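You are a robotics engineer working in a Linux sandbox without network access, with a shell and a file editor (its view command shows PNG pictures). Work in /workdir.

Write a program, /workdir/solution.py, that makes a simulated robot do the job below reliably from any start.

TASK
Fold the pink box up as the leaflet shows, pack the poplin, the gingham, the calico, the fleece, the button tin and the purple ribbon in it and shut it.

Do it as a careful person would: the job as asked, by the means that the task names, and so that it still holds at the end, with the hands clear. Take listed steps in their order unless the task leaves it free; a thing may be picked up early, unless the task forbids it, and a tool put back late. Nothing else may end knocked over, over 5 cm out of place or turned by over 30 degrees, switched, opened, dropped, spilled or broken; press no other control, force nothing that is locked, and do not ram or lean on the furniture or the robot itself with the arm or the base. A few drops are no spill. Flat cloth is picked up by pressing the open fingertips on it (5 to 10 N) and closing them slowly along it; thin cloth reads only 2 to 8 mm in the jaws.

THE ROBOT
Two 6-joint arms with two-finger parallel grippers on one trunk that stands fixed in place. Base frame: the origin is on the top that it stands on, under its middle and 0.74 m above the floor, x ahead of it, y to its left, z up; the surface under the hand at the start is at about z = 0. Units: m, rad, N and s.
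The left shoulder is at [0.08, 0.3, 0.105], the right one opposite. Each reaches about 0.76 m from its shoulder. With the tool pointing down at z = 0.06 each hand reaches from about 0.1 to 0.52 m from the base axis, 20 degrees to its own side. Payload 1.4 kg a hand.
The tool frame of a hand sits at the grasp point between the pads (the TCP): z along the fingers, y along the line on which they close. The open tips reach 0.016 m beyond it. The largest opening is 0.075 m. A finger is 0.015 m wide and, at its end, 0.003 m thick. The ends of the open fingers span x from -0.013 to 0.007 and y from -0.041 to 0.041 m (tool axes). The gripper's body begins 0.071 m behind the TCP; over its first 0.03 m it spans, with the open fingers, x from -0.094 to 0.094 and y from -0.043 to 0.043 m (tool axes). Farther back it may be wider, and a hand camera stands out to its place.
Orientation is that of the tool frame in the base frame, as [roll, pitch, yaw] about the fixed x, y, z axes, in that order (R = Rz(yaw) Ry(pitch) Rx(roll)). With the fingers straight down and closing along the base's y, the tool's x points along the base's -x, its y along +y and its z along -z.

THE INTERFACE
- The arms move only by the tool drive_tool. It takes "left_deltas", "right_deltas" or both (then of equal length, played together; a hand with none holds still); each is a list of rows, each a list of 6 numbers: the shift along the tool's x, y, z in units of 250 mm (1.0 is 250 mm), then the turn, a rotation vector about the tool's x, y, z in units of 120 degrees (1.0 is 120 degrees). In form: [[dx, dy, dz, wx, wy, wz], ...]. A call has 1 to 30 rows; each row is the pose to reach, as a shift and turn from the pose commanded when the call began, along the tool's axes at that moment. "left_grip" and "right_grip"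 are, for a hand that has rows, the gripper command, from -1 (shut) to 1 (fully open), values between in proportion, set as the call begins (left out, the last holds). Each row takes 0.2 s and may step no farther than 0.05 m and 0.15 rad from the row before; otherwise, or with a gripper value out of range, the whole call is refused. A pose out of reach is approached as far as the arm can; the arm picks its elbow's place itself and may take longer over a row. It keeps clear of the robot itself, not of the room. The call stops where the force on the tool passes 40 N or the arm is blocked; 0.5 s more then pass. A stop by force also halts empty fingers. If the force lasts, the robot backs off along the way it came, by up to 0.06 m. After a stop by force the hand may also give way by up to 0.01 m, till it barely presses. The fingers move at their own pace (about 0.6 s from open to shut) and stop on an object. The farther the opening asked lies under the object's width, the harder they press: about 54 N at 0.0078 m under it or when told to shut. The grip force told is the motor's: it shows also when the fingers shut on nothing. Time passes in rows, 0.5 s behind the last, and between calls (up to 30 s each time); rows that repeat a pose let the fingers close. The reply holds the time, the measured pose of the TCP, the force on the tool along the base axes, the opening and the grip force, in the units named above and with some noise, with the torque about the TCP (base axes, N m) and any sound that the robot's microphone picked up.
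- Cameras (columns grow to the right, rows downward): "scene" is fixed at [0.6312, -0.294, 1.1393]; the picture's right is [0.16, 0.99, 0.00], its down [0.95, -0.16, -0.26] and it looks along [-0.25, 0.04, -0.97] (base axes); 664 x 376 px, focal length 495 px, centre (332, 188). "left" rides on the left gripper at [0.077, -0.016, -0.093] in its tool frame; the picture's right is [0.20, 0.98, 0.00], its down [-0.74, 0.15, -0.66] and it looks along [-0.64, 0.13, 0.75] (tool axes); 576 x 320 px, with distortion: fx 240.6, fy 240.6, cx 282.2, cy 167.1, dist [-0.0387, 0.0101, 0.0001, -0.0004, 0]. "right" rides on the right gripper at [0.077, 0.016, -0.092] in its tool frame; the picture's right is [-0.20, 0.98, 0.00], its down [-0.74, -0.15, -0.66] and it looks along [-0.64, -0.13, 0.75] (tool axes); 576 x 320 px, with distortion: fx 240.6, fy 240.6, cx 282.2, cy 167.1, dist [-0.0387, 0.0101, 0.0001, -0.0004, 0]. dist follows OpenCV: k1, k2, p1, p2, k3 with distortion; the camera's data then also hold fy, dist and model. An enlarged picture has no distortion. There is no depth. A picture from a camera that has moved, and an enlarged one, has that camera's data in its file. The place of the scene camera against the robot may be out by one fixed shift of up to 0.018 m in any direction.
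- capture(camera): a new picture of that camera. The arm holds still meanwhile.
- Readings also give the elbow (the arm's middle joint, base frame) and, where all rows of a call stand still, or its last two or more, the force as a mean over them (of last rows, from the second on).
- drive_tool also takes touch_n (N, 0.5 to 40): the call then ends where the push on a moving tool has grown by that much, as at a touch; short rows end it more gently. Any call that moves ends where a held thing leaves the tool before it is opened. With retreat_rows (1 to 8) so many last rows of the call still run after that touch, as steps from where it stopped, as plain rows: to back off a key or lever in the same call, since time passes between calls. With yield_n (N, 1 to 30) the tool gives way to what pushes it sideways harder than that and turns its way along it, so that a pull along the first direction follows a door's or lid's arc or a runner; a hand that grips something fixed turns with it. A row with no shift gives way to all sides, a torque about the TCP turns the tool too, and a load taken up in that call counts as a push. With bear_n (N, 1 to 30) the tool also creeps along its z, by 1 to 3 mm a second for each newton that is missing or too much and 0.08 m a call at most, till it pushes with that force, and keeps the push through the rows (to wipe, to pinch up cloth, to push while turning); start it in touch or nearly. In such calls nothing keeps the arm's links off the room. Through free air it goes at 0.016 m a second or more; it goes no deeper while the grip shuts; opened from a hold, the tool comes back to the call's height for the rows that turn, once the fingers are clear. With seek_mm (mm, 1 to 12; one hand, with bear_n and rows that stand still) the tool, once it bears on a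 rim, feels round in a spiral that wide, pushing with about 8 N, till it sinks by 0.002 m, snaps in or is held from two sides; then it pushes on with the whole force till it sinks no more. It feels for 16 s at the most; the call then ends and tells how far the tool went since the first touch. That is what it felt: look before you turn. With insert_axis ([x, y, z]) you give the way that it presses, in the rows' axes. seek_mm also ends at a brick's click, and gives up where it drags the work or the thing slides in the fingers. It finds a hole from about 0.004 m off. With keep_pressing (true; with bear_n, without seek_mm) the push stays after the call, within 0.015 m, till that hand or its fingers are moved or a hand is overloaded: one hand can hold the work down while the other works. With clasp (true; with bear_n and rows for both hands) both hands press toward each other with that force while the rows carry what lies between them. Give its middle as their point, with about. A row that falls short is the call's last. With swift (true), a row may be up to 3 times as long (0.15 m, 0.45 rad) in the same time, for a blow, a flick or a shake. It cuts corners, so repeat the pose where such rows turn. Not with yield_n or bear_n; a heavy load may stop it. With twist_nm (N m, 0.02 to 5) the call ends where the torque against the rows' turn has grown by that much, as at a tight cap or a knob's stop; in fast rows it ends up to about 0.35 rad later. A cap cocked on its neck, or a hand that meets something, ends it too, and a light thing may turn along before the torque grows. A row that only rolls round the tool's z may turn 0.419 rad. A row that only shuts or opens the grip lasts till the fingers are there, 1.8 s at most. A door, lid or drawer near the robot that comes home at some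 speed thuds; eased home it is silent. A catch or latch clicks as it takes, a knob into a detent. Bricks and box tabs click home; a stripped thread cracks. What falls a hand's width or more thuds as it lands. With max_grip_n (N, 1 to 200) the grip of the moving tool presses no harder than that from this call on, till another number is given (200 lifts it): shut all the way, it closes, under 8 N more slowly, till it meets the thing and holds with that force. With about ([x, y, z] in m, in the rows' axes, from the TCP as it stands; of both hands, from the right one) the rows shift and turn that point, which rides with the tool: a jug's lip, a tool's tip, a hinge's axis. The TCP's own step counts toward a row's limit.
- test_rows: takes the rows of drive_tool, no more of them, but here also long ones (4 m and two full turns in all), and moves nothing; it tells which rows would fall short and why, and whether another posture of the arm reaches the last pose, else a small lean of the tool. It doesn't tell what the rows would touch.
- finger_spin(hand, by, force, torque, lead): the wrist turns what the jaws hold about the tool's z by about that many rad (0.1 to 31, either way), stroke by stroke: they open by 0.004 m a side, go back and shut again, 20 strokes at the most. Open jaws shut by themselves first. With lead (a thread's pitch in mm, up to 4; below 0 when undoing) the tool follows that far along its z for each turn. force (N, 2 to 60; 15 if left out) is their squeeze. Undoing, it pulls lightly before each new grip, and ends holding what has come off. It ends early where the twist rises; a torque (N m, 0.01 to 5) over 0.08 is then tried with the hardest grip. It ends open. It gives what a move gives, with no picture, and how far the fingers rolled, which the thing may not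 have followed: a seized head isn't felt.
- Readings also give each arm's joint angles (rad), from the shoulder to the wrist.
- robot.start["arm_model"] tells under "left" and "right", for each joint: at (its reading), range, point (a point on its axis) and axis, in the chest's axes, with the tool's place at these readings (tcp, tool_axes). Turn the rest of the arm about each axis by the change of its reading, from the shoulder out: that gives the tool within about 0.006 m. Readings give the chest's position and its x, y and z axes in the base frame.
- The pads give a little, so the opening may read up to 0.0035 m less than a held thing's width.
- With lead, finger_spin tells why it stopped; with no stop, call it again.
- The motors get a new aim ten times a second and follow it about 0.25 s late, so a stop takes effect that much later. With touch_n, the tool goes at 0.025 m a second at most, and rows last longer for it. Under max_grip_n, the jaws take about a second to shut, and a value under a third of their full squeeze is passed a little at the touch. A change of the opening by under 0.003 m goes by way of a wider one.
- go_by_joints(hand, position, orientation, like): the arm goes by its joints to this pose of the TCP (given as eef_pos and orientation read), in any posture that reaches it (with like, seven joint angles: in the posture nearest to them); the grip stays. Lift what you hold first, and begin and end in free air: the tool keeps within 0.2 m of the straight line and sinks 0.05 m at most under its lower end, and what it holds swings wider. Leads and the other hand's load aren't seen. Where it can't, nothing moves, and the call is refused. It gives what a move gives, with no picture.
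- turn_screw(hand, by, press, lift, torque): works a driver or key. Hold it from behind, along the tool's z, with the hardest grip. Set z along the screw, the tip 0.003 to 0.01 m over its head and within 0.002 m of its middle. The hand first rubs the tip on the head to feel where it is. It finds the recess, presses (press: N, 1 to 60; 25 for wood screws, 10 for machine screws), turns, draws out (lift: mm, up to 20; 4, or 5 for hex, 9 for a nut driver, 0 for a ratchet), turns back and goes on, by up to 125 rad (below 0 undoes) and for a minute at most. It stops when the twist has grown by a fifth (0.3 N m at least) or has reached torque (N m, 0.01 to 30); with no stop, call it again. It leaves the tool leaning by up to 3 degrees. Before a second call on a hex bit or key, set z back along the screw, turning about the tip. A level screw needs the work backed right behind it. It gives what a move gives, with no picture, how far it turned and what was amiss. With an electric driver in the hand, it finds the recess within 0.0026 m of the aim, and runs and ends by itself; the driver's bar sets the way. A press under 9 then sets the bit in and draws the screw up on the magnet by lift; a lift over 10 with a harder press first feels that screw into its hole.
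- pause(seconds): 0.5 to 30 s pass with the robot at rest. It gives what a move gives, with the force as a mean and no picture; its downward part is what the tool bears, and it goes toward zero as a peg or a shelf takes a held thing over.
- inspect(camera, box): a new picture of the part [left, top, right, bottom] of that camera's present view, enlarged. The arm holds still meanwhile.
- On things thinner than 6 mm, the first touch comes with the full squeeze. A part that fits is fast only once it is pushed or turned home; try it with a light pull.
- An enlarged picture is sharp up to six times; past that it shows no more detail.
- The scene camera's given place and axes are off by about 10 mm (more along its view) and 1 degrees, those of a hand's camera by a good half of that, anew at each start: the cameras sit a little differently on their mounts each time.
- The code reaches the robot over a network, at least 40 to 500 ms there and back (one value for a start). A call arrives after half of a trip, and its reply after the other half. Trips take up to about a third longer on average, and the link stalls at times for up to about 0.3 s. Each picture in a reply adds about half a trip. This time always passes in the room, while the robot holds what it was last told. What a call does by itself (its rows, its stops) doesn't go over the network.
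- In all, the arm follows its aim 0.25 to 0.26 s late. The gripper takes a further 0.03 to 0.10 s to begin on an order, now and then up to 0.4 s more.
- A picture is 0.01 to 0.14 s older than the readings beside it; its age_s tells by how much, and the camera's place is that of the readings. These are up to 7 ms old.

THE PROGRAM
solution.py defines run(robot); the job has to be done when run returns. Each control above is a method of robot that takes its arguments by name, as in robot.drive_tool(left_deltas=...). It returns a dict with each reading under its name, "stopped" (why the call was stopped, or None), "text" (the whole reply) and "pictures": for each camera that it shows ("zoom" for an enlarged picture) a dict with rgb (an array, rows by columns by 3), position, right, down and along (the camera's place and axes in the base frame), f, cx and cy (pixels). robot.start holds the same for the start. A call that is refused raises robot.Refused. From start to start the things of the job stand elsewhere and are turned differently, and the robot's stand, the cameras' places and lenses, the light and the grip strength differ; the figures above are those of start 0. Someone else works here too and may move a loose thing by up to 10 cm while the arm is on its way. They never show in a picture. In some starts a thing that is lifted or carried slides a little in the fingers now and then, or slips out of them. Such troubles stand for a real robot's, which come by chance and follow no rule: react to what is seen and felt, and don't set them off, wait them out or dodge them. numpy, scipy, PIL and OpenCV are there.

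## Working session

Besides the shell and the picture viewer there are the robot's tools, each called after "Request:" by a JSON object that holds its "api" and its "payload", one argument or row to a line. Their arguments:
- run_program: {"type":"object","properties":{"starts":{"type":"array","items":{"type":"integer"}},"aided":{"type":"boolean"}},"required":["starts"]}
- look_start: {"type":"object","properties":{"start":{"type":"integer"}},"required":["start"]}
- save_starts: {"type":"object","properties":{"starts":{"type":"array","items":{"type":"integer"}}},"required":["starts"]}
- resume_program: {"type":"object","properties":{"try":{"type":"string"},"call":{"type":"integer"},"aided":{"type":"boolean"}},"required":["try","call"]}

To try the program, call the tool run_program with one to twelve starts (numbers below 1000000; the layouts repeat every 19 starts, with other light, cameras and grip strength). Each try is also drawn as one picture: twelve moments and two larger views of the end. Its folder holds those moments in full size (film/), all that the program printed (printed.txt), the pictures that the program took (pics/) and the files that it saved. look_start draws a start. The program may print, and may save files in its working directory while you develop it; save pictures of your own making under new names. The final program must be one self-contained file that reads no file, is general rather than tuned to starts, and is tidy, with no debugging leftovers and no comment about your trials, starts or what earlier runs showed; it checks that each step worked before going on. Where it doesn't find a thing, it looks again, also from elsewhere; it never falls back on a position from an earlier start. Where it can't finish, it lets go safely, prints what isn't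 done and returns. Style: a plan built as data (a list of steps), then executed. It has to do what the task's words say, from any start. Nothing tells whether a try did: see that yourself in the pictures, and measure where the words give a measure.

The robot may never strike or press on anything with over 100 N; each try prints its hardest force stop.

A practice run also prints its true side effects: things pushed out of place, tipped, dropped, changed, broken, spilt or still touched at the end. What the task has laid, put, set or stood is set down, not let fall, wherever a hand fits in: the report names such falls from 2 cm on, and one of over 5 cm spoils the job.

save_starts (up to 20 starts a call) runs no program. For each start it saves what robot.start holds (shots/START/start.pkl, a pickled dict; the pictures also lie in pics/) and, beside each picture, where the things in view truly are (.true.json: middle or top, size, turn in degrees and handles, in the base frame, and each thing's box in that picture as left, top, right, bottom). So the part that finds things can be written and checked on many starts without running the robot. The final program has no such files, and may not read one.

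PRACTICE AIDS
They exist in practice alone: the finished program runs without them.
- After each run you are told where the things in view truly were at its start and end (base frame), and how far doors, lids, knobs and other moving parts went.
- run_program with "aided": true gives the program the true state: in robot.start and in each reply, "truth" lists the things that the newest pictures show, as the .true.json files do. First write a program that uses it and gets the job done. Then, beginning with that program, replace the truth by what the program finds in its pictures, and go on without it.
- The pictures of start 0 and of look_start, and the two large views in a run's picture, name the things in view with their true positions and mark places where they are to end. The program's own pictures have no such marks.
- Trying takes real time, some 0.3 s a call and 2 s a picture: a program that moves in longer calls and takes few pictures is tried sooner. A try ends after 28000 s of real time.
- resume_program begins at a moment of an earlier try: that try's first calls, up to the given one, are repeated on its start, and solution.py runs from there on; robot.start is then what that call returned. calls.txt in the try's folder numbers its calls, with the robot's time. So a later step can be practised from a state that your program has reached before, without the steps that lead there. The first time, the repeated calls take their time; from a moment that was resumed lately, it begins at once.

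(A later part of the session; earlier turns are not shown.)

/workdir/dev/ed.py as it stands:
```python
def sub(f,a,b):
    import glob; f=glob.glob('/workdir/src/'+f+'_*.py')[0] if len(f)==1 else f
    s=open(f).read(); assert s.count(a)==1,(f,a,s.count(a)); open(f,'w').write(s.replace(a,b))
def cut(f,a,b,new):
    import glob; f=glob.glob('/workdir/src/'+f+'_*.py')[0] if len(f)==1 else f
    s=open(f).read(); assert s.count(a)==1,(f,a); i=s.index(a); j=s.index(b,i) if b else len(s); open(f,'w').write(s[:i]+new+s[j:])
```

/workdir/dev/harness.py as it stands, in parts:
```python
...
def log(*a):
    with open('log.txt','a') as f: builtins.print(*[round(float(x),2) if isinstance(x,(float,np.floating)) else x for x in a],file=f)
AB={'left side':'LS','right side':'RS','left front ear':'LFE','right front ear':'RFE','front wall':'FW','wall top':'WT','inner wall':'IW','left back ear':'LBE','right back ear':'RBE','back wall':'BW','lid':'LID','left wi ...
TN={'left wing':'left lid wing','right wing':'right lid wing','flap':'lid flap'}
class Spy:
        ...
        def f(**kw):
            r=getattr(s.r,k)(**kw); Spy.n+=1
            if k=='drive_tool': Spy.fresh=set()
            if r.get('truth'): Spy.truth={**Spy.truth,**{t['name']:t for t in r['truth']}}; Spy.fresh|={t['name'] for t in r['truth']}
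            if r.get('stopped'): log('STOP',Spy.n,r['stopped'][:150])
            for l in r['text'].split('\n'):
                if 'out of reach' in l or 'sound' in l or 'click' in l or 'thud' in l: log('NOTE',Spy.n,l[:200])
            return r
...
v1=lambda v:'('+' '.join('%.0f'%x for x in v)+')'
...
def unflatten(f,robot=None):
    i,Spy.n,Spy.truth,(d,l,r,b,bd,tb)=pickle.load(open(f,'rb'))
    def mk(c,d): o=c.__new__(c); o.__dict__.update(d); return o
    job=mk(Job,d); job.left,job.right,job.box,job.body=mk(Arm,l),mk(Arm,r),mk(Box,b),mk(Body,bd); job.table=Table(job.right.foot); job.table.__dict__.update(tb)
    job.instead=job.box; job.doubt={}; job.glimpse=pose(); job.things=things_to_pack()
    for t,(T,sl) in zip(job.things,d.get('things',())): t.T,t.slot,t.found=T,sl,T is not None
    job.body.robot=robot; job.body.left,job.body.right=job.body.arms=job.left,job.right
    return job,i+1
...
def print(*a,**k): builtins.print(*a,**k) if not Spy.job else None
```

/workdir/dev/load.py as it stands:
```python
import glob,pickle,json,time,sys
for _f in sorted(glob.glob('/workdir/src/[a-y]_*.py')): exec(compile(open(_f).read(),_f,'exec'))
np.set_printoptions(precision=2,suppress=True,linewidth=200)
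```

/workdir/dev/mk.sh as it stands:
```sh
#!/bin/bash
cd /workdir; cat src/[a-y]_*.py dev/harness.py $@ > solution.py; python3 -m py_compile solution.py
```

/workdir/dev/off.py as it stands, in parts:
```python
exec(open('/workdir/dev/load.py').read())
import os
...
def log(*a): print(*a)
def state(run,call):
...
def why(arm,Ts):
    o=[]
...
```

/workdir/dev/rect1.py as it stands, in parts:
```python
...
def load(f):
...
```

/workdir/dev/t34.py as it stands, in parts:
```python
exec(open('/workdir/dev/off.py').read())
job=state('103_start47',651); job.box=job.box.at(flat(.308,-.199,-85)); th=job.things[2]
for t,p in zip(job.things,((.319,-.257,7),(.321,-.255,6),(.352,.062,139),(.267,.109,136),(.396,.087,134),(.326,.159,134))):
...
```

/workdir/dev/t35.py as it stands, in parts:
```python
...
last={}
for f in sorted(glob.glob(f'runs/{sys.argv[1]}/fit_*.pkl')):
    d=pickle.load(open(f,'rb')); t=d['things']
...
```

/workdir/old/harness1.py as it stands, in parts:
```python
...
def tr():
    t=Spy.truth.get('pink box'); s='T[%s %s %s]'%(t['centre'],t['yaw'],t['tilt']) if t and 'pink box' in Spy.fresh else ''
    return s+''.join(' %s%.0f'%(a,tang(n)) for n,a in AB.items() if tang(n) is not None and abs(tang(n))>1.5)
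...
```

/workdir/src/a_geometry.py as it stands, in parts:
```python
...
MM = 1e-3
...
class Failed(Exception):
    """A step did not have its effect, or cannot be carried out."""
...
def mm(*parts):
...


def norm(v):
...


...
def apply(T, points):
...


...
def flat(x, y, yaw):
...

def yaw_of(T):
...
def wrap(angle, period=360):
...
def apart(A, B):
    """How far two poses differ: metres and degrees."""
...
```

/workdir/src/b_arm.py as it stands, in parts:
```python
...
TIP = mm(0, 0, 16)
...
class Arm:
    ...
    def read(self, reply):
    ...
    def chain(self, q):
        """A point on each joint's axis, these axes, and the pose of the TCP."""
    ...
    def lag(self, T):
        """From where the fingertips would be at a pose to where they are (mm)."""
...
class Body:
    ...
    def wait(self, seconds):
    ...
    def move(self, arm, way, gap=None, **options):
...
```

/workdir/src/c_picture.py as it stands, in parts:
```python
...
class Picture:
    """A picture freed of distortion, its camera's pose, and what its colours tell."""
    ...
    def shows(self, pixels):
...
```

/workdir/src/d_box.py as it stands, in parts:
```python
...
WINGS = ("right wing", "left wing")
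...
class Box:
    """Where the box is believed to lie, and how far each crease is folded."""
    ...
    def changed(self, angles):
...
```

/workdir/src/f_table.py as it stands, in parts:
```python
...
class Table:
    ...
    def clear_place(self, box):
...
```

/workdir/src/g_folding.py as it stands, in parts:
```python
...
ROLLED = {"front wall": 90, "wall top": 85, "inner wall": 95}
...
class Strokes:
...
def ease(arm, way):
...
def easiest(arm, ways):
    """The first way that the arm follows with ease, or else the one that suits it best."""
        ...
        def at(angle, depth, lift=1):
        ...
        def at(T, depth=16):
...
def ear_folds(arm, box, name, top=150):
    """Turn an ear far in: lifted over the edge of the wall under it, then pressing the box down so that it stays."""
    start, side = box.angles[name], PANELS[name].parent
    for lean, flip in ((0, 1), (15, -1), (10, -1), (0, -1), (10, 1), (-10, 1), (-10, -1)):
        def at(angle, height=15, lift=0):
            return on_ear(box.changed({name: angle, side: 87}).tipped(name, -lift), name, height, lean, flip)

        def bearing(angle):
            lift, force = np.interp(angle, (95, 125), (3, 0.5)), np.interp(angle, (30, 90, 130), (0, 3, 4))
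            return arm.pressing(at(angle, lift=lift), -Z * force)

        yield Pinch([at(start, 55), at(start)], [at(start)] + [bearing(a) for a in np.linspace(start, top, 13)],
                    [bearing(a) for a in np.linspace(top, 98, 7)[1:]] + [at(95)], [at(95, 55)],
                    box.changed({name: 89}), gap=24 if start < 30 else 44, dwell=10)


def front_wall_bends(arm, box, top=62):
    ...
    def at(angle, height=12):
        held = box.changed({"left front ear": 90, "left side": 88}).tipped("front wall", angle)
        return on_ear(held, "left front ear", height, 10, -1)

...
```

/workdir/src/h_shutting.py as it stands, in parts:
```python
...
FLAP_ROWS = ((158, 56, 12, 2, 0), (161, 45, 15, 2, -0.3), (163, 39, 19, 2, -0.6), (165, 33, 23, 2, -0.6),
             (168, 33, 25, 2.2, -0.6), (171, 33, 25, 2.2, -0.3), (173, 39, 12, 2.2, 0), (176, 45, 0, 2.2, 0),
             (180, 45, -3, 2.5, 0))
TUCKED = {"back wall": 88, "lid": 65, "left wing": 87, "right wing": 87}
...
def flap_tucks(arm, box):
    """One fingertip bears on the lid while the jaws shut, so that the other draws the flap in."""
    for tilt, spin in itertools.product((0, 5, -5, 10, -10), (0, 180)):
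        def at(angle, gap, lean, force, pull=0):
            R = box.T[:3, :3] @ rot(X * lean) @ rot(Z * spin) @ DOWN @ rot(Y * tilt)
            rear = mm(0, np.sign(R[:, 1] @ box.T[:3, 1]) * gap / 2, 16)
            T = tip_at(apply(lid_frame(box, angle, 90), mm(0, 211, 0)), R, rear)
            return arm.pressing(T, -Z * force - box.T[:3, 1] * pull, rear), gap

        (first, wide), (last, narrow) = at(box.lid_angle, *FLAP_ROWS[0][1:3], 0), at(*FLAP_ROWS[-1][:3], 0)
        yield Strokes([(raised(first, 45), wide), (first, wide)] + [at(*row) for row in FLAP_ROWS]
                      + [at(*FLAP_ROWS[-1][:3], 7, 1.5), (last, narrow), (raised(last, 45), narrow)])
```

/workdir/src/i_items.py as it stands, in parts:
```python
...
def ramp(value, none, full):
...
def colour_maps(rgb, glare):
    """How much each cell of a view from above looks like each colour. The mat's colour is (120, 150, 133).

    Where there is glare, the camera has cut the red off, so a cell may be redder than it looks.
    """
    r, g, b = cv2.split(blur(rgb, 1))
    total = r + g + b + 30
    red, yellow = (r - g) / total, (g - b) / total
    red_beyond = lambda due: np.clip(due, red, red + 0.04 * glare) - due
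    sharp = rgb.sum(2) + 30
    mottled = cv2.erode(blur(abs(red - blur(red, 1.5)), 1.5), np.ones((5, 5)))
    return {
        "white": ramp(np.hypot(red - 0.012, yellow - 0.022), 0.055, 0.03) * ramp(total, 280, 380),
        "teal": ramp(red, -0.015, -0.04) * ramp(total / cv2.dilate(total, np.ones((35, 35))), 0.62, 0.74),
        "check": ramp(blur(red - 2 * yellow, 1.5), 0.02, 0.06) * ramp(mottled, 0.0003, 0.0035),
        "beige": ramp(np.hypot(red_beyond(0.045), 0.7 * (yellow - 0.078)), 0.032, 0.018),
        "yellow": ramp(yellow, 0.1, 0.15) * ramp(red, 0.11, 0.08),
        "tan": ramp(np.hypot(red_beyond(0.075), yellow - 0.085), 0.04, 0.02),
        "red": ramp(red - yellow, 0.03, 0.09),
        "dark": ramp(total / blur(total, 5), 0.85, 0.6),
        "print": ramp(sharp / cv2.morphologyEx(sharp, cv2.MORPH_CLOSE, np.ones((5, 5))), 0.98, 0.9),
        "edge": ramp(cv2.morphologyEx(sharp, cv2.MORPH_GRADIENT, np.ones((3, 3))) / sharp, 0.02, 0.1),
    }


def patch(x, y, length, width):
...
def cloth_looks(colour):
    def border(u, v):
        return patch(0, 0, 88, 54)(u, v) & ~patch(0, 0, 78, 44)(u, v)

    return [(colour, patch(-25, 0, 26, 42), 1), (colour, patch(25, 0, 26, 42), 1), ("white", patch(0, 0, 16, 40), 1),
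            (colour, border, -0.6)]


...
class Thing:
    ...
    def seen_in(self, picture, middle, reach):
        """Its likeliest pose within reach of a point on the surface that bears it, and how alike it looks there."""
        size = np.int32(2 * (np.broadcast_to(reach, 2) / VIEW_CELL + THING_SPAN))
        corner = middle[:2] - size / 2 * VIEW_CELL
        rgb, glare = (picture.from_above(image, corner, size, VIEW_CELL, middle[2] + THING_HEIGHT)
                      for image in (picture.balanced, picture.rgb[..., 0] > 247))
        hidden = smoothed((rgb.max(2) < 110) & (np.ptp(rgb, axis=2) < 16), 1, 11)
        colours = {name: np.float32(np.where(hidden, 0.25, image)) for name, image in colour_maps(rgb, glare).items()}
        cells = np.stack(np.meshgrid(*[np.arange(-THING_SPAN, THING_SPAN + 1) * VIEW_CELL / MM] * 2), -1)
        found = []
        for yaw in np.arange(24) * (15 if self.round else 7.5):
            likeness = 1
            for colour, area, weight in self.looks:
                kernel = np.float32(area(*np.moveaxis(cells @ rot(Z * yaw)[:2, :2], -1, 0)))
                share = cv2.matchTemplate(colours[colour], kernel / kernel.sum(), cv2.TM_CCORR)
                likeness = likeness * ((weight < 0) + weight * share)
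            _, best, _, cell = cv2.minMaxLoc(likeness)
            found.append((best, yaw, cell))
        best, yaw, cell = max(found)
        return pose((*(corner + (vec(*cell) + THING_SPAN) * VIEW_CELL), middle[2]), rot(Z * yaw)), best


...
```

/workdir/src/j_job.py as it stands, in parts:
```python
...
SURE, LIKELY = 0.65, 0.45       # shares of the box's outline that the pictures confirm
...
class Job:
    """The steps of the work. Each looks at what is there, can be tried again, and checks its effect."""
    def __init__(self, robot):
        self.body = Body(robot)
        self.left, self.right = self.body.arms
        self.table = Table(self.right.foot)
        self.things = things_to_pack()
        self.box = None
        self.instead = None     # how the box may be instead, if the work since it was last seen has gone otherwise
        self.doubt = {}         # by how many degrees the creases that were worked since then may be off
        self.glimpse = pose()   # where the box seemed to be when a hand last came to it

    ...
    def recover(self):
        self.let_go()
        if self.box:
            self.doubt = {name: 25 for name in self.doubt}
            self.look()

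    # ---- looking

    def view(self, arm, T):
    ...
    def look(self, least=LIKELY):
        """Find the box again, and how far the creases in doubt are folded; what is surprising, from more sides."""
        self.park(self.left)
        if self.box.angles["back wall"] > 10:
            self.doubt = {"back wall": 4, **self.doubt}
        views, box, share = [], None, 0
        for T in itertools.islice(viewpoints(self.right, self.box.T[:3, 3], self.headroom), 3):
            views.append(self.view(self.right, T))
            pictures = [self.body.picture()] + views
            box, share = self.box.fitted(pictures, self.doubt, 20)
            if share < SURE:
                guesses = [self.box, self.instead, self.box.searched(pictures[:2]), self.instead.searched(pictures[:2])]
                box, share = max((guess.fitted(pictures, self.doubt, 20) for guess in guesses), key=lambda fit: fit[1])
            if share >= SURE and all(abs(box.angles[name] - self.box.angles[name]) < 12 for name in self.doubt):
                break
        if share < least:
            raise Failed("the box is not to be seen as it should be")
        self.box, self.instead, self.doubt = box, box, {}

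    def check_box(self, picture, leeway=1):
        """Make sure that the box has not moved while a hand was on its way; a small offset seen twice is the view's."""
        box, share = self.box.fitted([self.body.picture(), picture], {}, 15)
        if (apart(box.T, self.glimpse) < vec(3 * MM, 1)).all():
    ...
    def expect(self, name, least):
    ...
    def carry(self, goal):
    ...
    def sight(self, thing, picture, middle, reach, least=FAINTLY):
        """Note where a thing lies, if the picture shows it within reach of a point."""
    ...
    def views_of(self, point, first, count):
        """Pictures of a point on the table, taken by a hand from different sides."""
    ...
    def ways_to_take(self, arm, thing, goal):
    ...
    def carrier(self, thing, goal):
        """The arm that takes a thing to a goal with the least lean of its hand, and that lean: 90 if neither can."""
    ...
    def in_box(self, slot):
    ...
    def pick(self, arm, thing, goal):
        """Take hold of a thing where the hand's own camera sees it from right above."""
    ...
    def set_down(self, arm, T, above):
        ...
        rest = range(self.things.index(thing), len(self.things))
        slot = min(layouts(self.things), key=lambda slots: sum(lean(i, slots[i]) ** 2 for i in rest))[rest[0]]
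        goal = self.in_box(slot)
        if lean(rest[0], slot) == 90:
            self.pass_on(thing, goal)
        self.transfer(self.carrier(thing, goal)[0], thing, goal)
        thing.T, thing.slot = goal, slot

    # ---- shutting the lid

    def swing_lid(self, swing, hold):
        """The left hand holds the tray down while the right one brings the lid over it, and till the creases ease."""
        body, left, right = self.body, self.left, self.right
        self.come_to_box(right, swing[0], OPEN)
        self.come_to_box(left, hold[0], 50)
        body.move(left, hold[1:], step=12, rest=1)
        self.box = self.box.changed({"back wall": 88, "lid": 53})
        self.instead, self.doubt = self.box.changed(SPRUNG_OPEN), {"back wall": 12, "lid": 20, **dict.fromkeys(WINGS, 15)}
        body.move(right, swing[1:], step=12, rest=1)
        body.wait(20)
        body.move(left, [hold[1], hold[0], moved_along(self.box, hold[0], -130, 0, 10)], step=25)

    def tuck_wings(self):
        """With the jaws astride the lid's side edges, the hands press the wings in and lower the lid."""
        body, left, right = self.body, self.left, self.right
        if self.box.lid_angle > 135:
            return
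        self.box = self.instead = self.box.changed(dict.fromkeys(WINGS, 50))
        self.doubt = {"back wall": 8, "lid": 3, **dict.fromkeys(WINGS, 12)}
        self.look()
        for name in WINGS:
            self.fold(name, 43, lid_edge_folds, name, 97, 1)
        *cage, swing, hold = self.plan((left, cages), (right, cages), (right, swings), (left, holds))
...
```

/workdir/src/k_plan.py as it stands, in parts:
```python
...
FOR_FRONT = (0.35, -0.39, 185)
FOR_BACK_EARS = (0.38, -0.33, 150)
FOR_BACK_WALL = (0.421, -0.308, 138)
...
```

```bash
cd /workdir && cp old/src12/g_folding.py src/g_folding.py && cat > /tmp/e.py <<'E'
exec(open('dev/ed.py').read())
sub('i','''    Where there is glare, the camera has cut the red off, so a cell may be redder than it looks.
''','''    Glare tells where the camera has cut a channel off: a cell may have more of it than it shows.
''')
sub('i','red + 0.04 * glare)','red + 0.04 * glare[..., 0])')
sub('i','picture.rgb[..., 0] > 247','picture.rgb > 247')
sub('i','''    return {
        "white"''','''    bright = ramp(total / cv2.dilate(total, np.ones((35, 35))), 0.62, 0.74)
    printed = ramp(sharp / cv2.morphologyEx(sharp, cv2.MORPH_CLOSE, np.ones((5, 5))), 0.98, 0.9)
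    return {
        "white"''')
sub('i','''ramp(red, -0.015, -0.04) * ramp(total / cv2.dilate(total, np.ones((35, 35))), 0.62, 0.74),''','''np.maximum(ramp(red, -0.015, -0.04) * bright, 0.5 * glare[..., 1]),''')
sub('i','''        "print": ramp(sharp / cv2.morphologyEx(sharp, cv2.MORPH_CLOSE, np.ones((5, 5))), 0.98, 0.9),
''','''        "print": printed,
        "blank": 1 - cv2.dilate(printed, np.ones((3, 3))),
''')
sub('i','''            (colour, border, -0.6)]''','''            ("blank", patch(0, 0, 5, 30), -0.6), (colour, border, -0.6)]''')
E
python3 /tmp/e.py; cat > dev/t33.py <<'E'
exec(open('/workdir/dev/load.py').read())
from multiprocessing import Pool
cv2.setNumThreads(1)
ns={}; exec(''.join(open(f).read() for f in sorted(glob.glob('old/src13/[a-y]_*.py'))),ns)
def one(f):
    n,p,m,reach,T,l,t=pickle.load(open(f,'rb'))
    if not t: return None
    o=[]
    for g in (ns,globals()):
        it=[x for x in g['things_to_pack']() if x.name==n][0]; T2,l2=it.seen_in(g['Picture'](p),m,reach); o+=[l2,max(1e3*norm(T2[:2,3]-t['centre'][:2]),2*abs(wrap(yaw_of(T2)-t['yaw'],180)))]
    return f[5:].replace('_start','/').replace('/see_0','/')[:-8],*o
for k in sys.argv[1:]:
    r=[x for x in Pool(2).map(one,sorted(glob.glob(f'runs/*/see_*_{k}.pkl'))) if x]; a=np.array([x[1:] for x in r])
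    for j in (0,2):
        ok=a[:,j+1]<25; print(k,'old new'.split()[j//2],'true',ok.sum(),np.percentile(a[ok,j],(2,10,25,50,90)),'false',np.sort(a[~ok,j])[-8:])
    print([(x[0],round(x[3],2),round(x[4])) for x in r if x[4]>=25 and x[3]>.22])
    if k=='pop': print(['%.2f/%d'%x[3:] for x in r if '/207/' in x[0]])
E
time python3 dev/t33.py pop gin cal fle
cat > dev/t36.py <<'E'
exec(open('/workdir/dev/off.py').read())
for run in ('103_start132','103_start111','103_start116','103_start47','103_start134'):
    out=run[9:]
    for i,n in ((5,'left front ear'),(11,'left back ear')):
        job=[unflatten(f)[0] for f in glob.glob(f'runs/{run}/state_*.pkl') if pickle.load(open(f,'rb'))[0]==i][0]
        out+=' | '+' '.join('%.2f'%ease(job.right,w) for w in ear_folds(job.right,job.box,n))
        out+=' R '+' '.join('%.2f'%ease(job.right,w) for w in list(ear_folds(job.right,job.box.changed({n.replace('left','right'):-15}),n.replace('left','right')))[:4])
    print(out)
E
python3 dev/t36.py
```

```text
pop old true 258 [0.15 0.35 0.6  0.8  0.92] false [0.23 0.23 0.25 0.25 0.28 0.3  0.32 0.34]
pop new true 261 [0.13 0.34 0.59 0.8  0.91] false [0.18 0.19 0.19 0.19 0.19 0.2  0.22 0.22]
[]
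['0.24/8', '0.06/204', '0.14/71', '0.09/291', '0.22/36', '0.12/14', '0.02/370', '0.08/340', '0.39/10', '0.19/17', '0.16/84', '0.10/99', '0.43/8', '0.09/144', '0.05/376', '0.08/252', '0.32/10', '0.07/176', '0.19/126', '0.43/9', '0.29/9', '0.27/9', '0.46/7', '0.43/8', '0.44/8', '0.22/124', '0.40/6', '0.72/7', '0.73/5']
gin old true 244 [0.07 0.41 0.64 0.72 0.9 ] false [0.04 0.05 0.05 0.05 0.08 0.13 0.14 0.63]
gin new true 244 [0.06 0.41 0.63 0.72 0.9 ] false [0.03 0.04 0.05 0.05 0.06 0.09 0.1  0.63]
[('096/92/578', 0.63, 27)]
cal old true 248 [0.18 0.62 0.73 0.82 0.91] false [0.17 0.17 0.19 0.2  0.2  0.22 0.25 0.26]
cal new true 248 [0.13 0.56 0.73 0.82 0.9 ] false [0.11 0.11 0.11 0.11 0.11 0.11 0.12 0.13]
[]
fle old true 226 [0.27 0.66 0.78 0.84 0.91] false [0.03 0.03 0.04 0.04 0.05 0.06 0.13 0.35]
fle new true 226 [0.23 0.66 0.76 0.83 0.91] false [0.02 0.02 0.03 0.03 0.03 0.03 0.13 0.35]
[('096/92/624', 0.35, 32)]
132 | -1.00 -0.01 0.04 0.12 -0.99 -1.17 -0.01 R 0.21 -1.15 -1.15 -1.16 | -0.97 -0.04 0.01 0.08 -0.98 -0.97 -0.09 R 0.12 -1.14 -1.12 -1.10
111 | -1.13 0.02 0.06 0.14 -1.14 -1.13 0.01 R 0.22 -1.09 -1.09 -1.09 | -0.98 -0.00 0.04 0.10 -0.99 -0.98 -0.05 R 0.14 -1.12 -1.11 -1.09
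116 | -1.09 0.14 0.18 0.26 -1.08 -1.10 0.16 R 0.21 -1.05 -1.05 -1.06 | -1.08 0.11 0.15 0.22 -1.09 -1.07 0.10 R 0.26 -1.05 -1.04 -1.05
47 | -1.03 0.05 0.09 0.16 -1.02 -1.15 0.03 R 0.22 -1.14 -1.15 -1.13 | -0.96 0.05 0.09 0.14 -0.96 -0.96 -0.00 R 0.13 -1.14 -1.13 -1.11
134 | -1.14 0.16 0.19 0.25 -1.15 -1.14 0.15 R 0.21 -1.13 -1.13 -1.14 | -0.96 0.14 0.17 0.21 -0.93 -0.99 0.09 R 0.13 -1.07 -1.16 -1.14
real	2m2.212s
user	3m48.709s
sys	0m3.763s
```

```bash
cd /workdir && cat > dev/t36.py <<'E'
exec(open('/workdir/dev/off.py').read())
jobs=[unflatten(f)[0] for f in sorted(glob.glob('runs/10[35]_*/state_*.pkl')) if pickle.load(open(f,'rb'))[0]==10]
for base,w in ((FOR_BACK_EARS,'back'),(FOR_FRONT,'front')):
  for d in ((0,0,0),(-.008,0,0),(-.015,0,0),(0,0,5),(0,0,-5)):
    r=[]
    for job in jobs:
        b=job.box.changed({f'{s} {w} ear':-15 for s in ('left','right')})
        if w=='front': b=b.changed(dict.fromkeys(ROLLED,0))
        b=b.at(job.table.clear_place(b.at(flat(*np.add(base,d)))))
        r.append([ease(job.right,list(ear_folds(job.right,b,f'left {w} ear'))[2]),ease(job.right,next(ear_folds(job.right,b,f'right {w} ear'))),b.T[0,3]])
    r=np.array(r); print(w,d,'L10',np.percentile(r[:,0],(0,15,50)),'R',np.percentile(r[:,1],(0,15,50)),'x',v1(1e3*np.percentile(r[:,2],(0,50,100))))
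E
python3 dev/t36.py
```

```text
back (0, 0, 0) L10 [-0.    0.    0.15] R [-0.6   0.13  0.19] x (380 380 385)
back (-0.008, 0, 0) L10 [0.02 0.03 0.17] R [-0.62  0.15  0.21] x (372 372 382)
back (-0.015, 0, 0) L10 [0.04 0.05 0.19] R [-0.43  0.09  0.22] x (340 365 385)
back (0, 0, 5) L10 [-0.06 -0.04  0.11] R [-0.41  0.28  0.32] x (375 380 385)
back (0, 0, -5) L10 [0.04 0.05 0.19] R [-0.67 -0.04  0.02] x (365 380 400)
front (0, 0, 0) L10 [0.05 0.06 0.18] R [0.22 0.22 0.22] x (350 350 360)
front (-0.008, 0, 0) L10 [0.07 0.08 0.2 ] R [0.18 0.18 0.18] x (342 342 357)
front (-0.015, 0, 0) L10 [0.09 0.1  0.21] R [0.15 0.15 0.15] x (335 335 360)
front (0, 0, 5) L10 [0.09 0.1  0.22] R [0.12 0.14 0.19] x (350 350 360)
front (0, 0, -5) L10 [0.   0.01 0.14] R [0.24 0.24 0.24] x (350 350 375)
```

```bash
cd /workdir && cat > /tmp/e.py <<'E'
exec(open('dev/ed.py').read())
sub('g','(10, -1), (0, -1), (10, 1), (-10, 1), (-10, -1)):','(10, -1), (10, 1), (-10, 1)):')
sub('k','FOR_BACK_EARS = (0.38,','FOR_BACK_EARS = (0.375,')
sub('j','''        self.box, self.instead, self.doubt = box, box, {}
''','''        self.box, self.instead, self.doubt = box, box, {}
        for thing in self.things:
            if thing.slot:
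                thing.T = self.in_box(thing.slot)
''')
sub('j','''    # ---- shutting the lid

''','''    # ---- shutting the lid

    def clear_flap_way(self):
        """Slide the foremost thing back to its place if a jolt has sent it toward the front wall."""
        thing = min(self.things, key=lambda thing: thing.slot[1])
        goal = self.in_box(thing.slot)
        for picture in itertools.chain([self.body.picture(self.right)], self.views_of(goal[:3, 3], 0, 2)):
            self.sight(thing, picture, goal[:3, 3], 0.03)
            if thing.found:
                break
        if thing.found and (goal - thing.T)[:3, 3] @ self.box.T[:3, 1] > 8 * MM:
            arm = self.carrier(thing, goal)[0]
            plan = self.pick(arm, thing, goal)
            self.set_down(arm, plan.place, plan.carry[-1])
            self.look()

''')
sub('j','''        self.look()
        for name in WINGS:
''','''        self.look()
        self.clear_flap_way()
        for name in WINGS:
''')
sub('j','''        body.wait(20)
        body.move(arm, [home, above], step=10)
        self.box = self.box.changed(dict.fromkeys(("back wall", "lid", "flap"), 90))
        self.look(SURE)
        self.expect("back wall", 84)
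        self.expect("lid", 176 - self.box.angles["back wall"])
''','''        body.wait(20)
        proud = arm.lag(home)[2]
        body.move(arm, [home, above], step=10)
        self.box = self.box.changed(dict.fromkeys(("back wall", "lid", "flap"), 90))
        if proud > 3.5:
            raise Failed(f"the lid stays {proud:.0f} mm too high")
        self.look(SURE)
        self.expect("back wall", 84)
        self.expect("lid", 170 - self.box.angles["back wall"])
''')
E
python3 /tmp/e.py; grep -h ' shut r' -B1 runs/10[35]_*/log.txt | grep brush | awk '{printf "%s ", $8}'; cat > dev/t37.py <<'E'
exec(open('/workdir/dev/off.py').read())
o=[]
for d in sorted(glob.glob('runs/10[35]_*')):
    js=[(pickle.load(open(f,'rb'))[1],f) for f in glob.glob(d+'/state_*.pkl') if pickle.load(open(f,'rb'))[0]==22]
    if not js: continue
    job=unflatten(js[0][1])[0]; th=min(job.things,key=lambda t:t.slot[1])
    for f in sorted(glob.glob(d+'/fit_*.pkl')):
        k=pickle.load(open(f,'rb'))
        if int(f[-8:-4])>js[0][0] and k['doubt'].get('lid')==3:
            job.box=Box(*k['out'])
            for t in job.things: t.T=job.in_box(t.slot)
            G=th.T; job.sight(th,Picture(k['pics'][-1]),G[:3,3],.03)
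            o.append('%s %s %s'%(d.split('start')[1],th.name[:1],'%.0f'%(1e3*(G-th.T)[:3,3]@job.box.T[:3,1]) if th.found else '-'))
            if th.found and (G-th.T)[:3,3]@job.box.T[:3,1]>.008:
                arm,l=job.carrier(th,G); w=easiest(arm,job.ways_to_take(arm,th,G)); o.append('[%s %d %d %.0f]'%(arm.side,l,w.gap,apart(w.grasp,w.place)[1]))
print(' | '.join(o))
b=job.box.changed(TUCKED); print(apply(easiest(job.right,flap_tucks(job.right,b)).steps[-2][0],TIP)[2])
E
python3 dev/t37.py
```

```text
43) 40) 43) 41) 43) 44) 43) 43) 43) 43) 43) 42) 44) 43) 42) 42) 43) 48) 43) 43) 42) 44) 43) 111 p -1 | 116 b 1 | 132 b -1 | 133 b 1 | 134 b - | 136 b -3 | 137 b -1 | 138 b -2 | 141 b -2 | 144 b -1 | 132 b - | 139 b -1 | 145 b 2 | 148 b -1 | 201 b -2 | 203 b -2 | 203 b 14 | [right 20 52 0] | 206 p 1 | 207 p -1 | 208 b -1 | 209 b 1 | 47 b 1
0.04287656509672101
```

```bash
cd /workdir && cat > /tmp/e.py <<'E'
exec(open('dev/ed.py').read())
sub('j','if proud > 3.5:','if proud > 2.5:')
sub('h','at(box.lid_angle, *FLAP_ROWS[0][1:3], 0)','at(min(box.lid_angle, 180), *FLAP_ROWS[0][1:3], 0)')
E
python3 /tmp/e.py; cat > dev/x.py <<'E'
_pack=Job.pack; _tr=transfers; _run=run; MODE=[None]
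def run(robot):
    t=[t for t in robot.start['truth'] if t['name']=='pink box'][0]
    MODE[0]={(.28,114):'end',(.267,83):'fwd'}.get((t['centre'][0],t['yaw'])); log('mode',MODE); _run(robot)
def transfers(arm,thing,goal,walls,others):
    if MODE[0]=='end' and thing.name in('poplin','calico') and thing.T[2,3]>.005:
        s=1 if thing.name=='poplin' else 2
        others=np.r_[others,apply(thing.T,mm(*[(x,27,16) for x in np.arange(-20,(-3,9)[s-1],2)]))]
    return _tr(arm,thing,goal,walls,others)
def pack(self,name):
    if MODE[0]=='fwd': self.in_box=lambda s: Job.in_box(self,(s[0],-37,s[2]) if s[1]==-25 else s)
    try: _pack(self,name)
    finally: self.__dict__.pop('in_box',None)
PLAN=[(*s[:2],pack,*s[3:]) if s[2] is _pack else s for s in PLAN]
E
cp -r src old/src14; dev/mk.sh dev/x.py && python3 -c "import solution"
```

```text
(no output)
```

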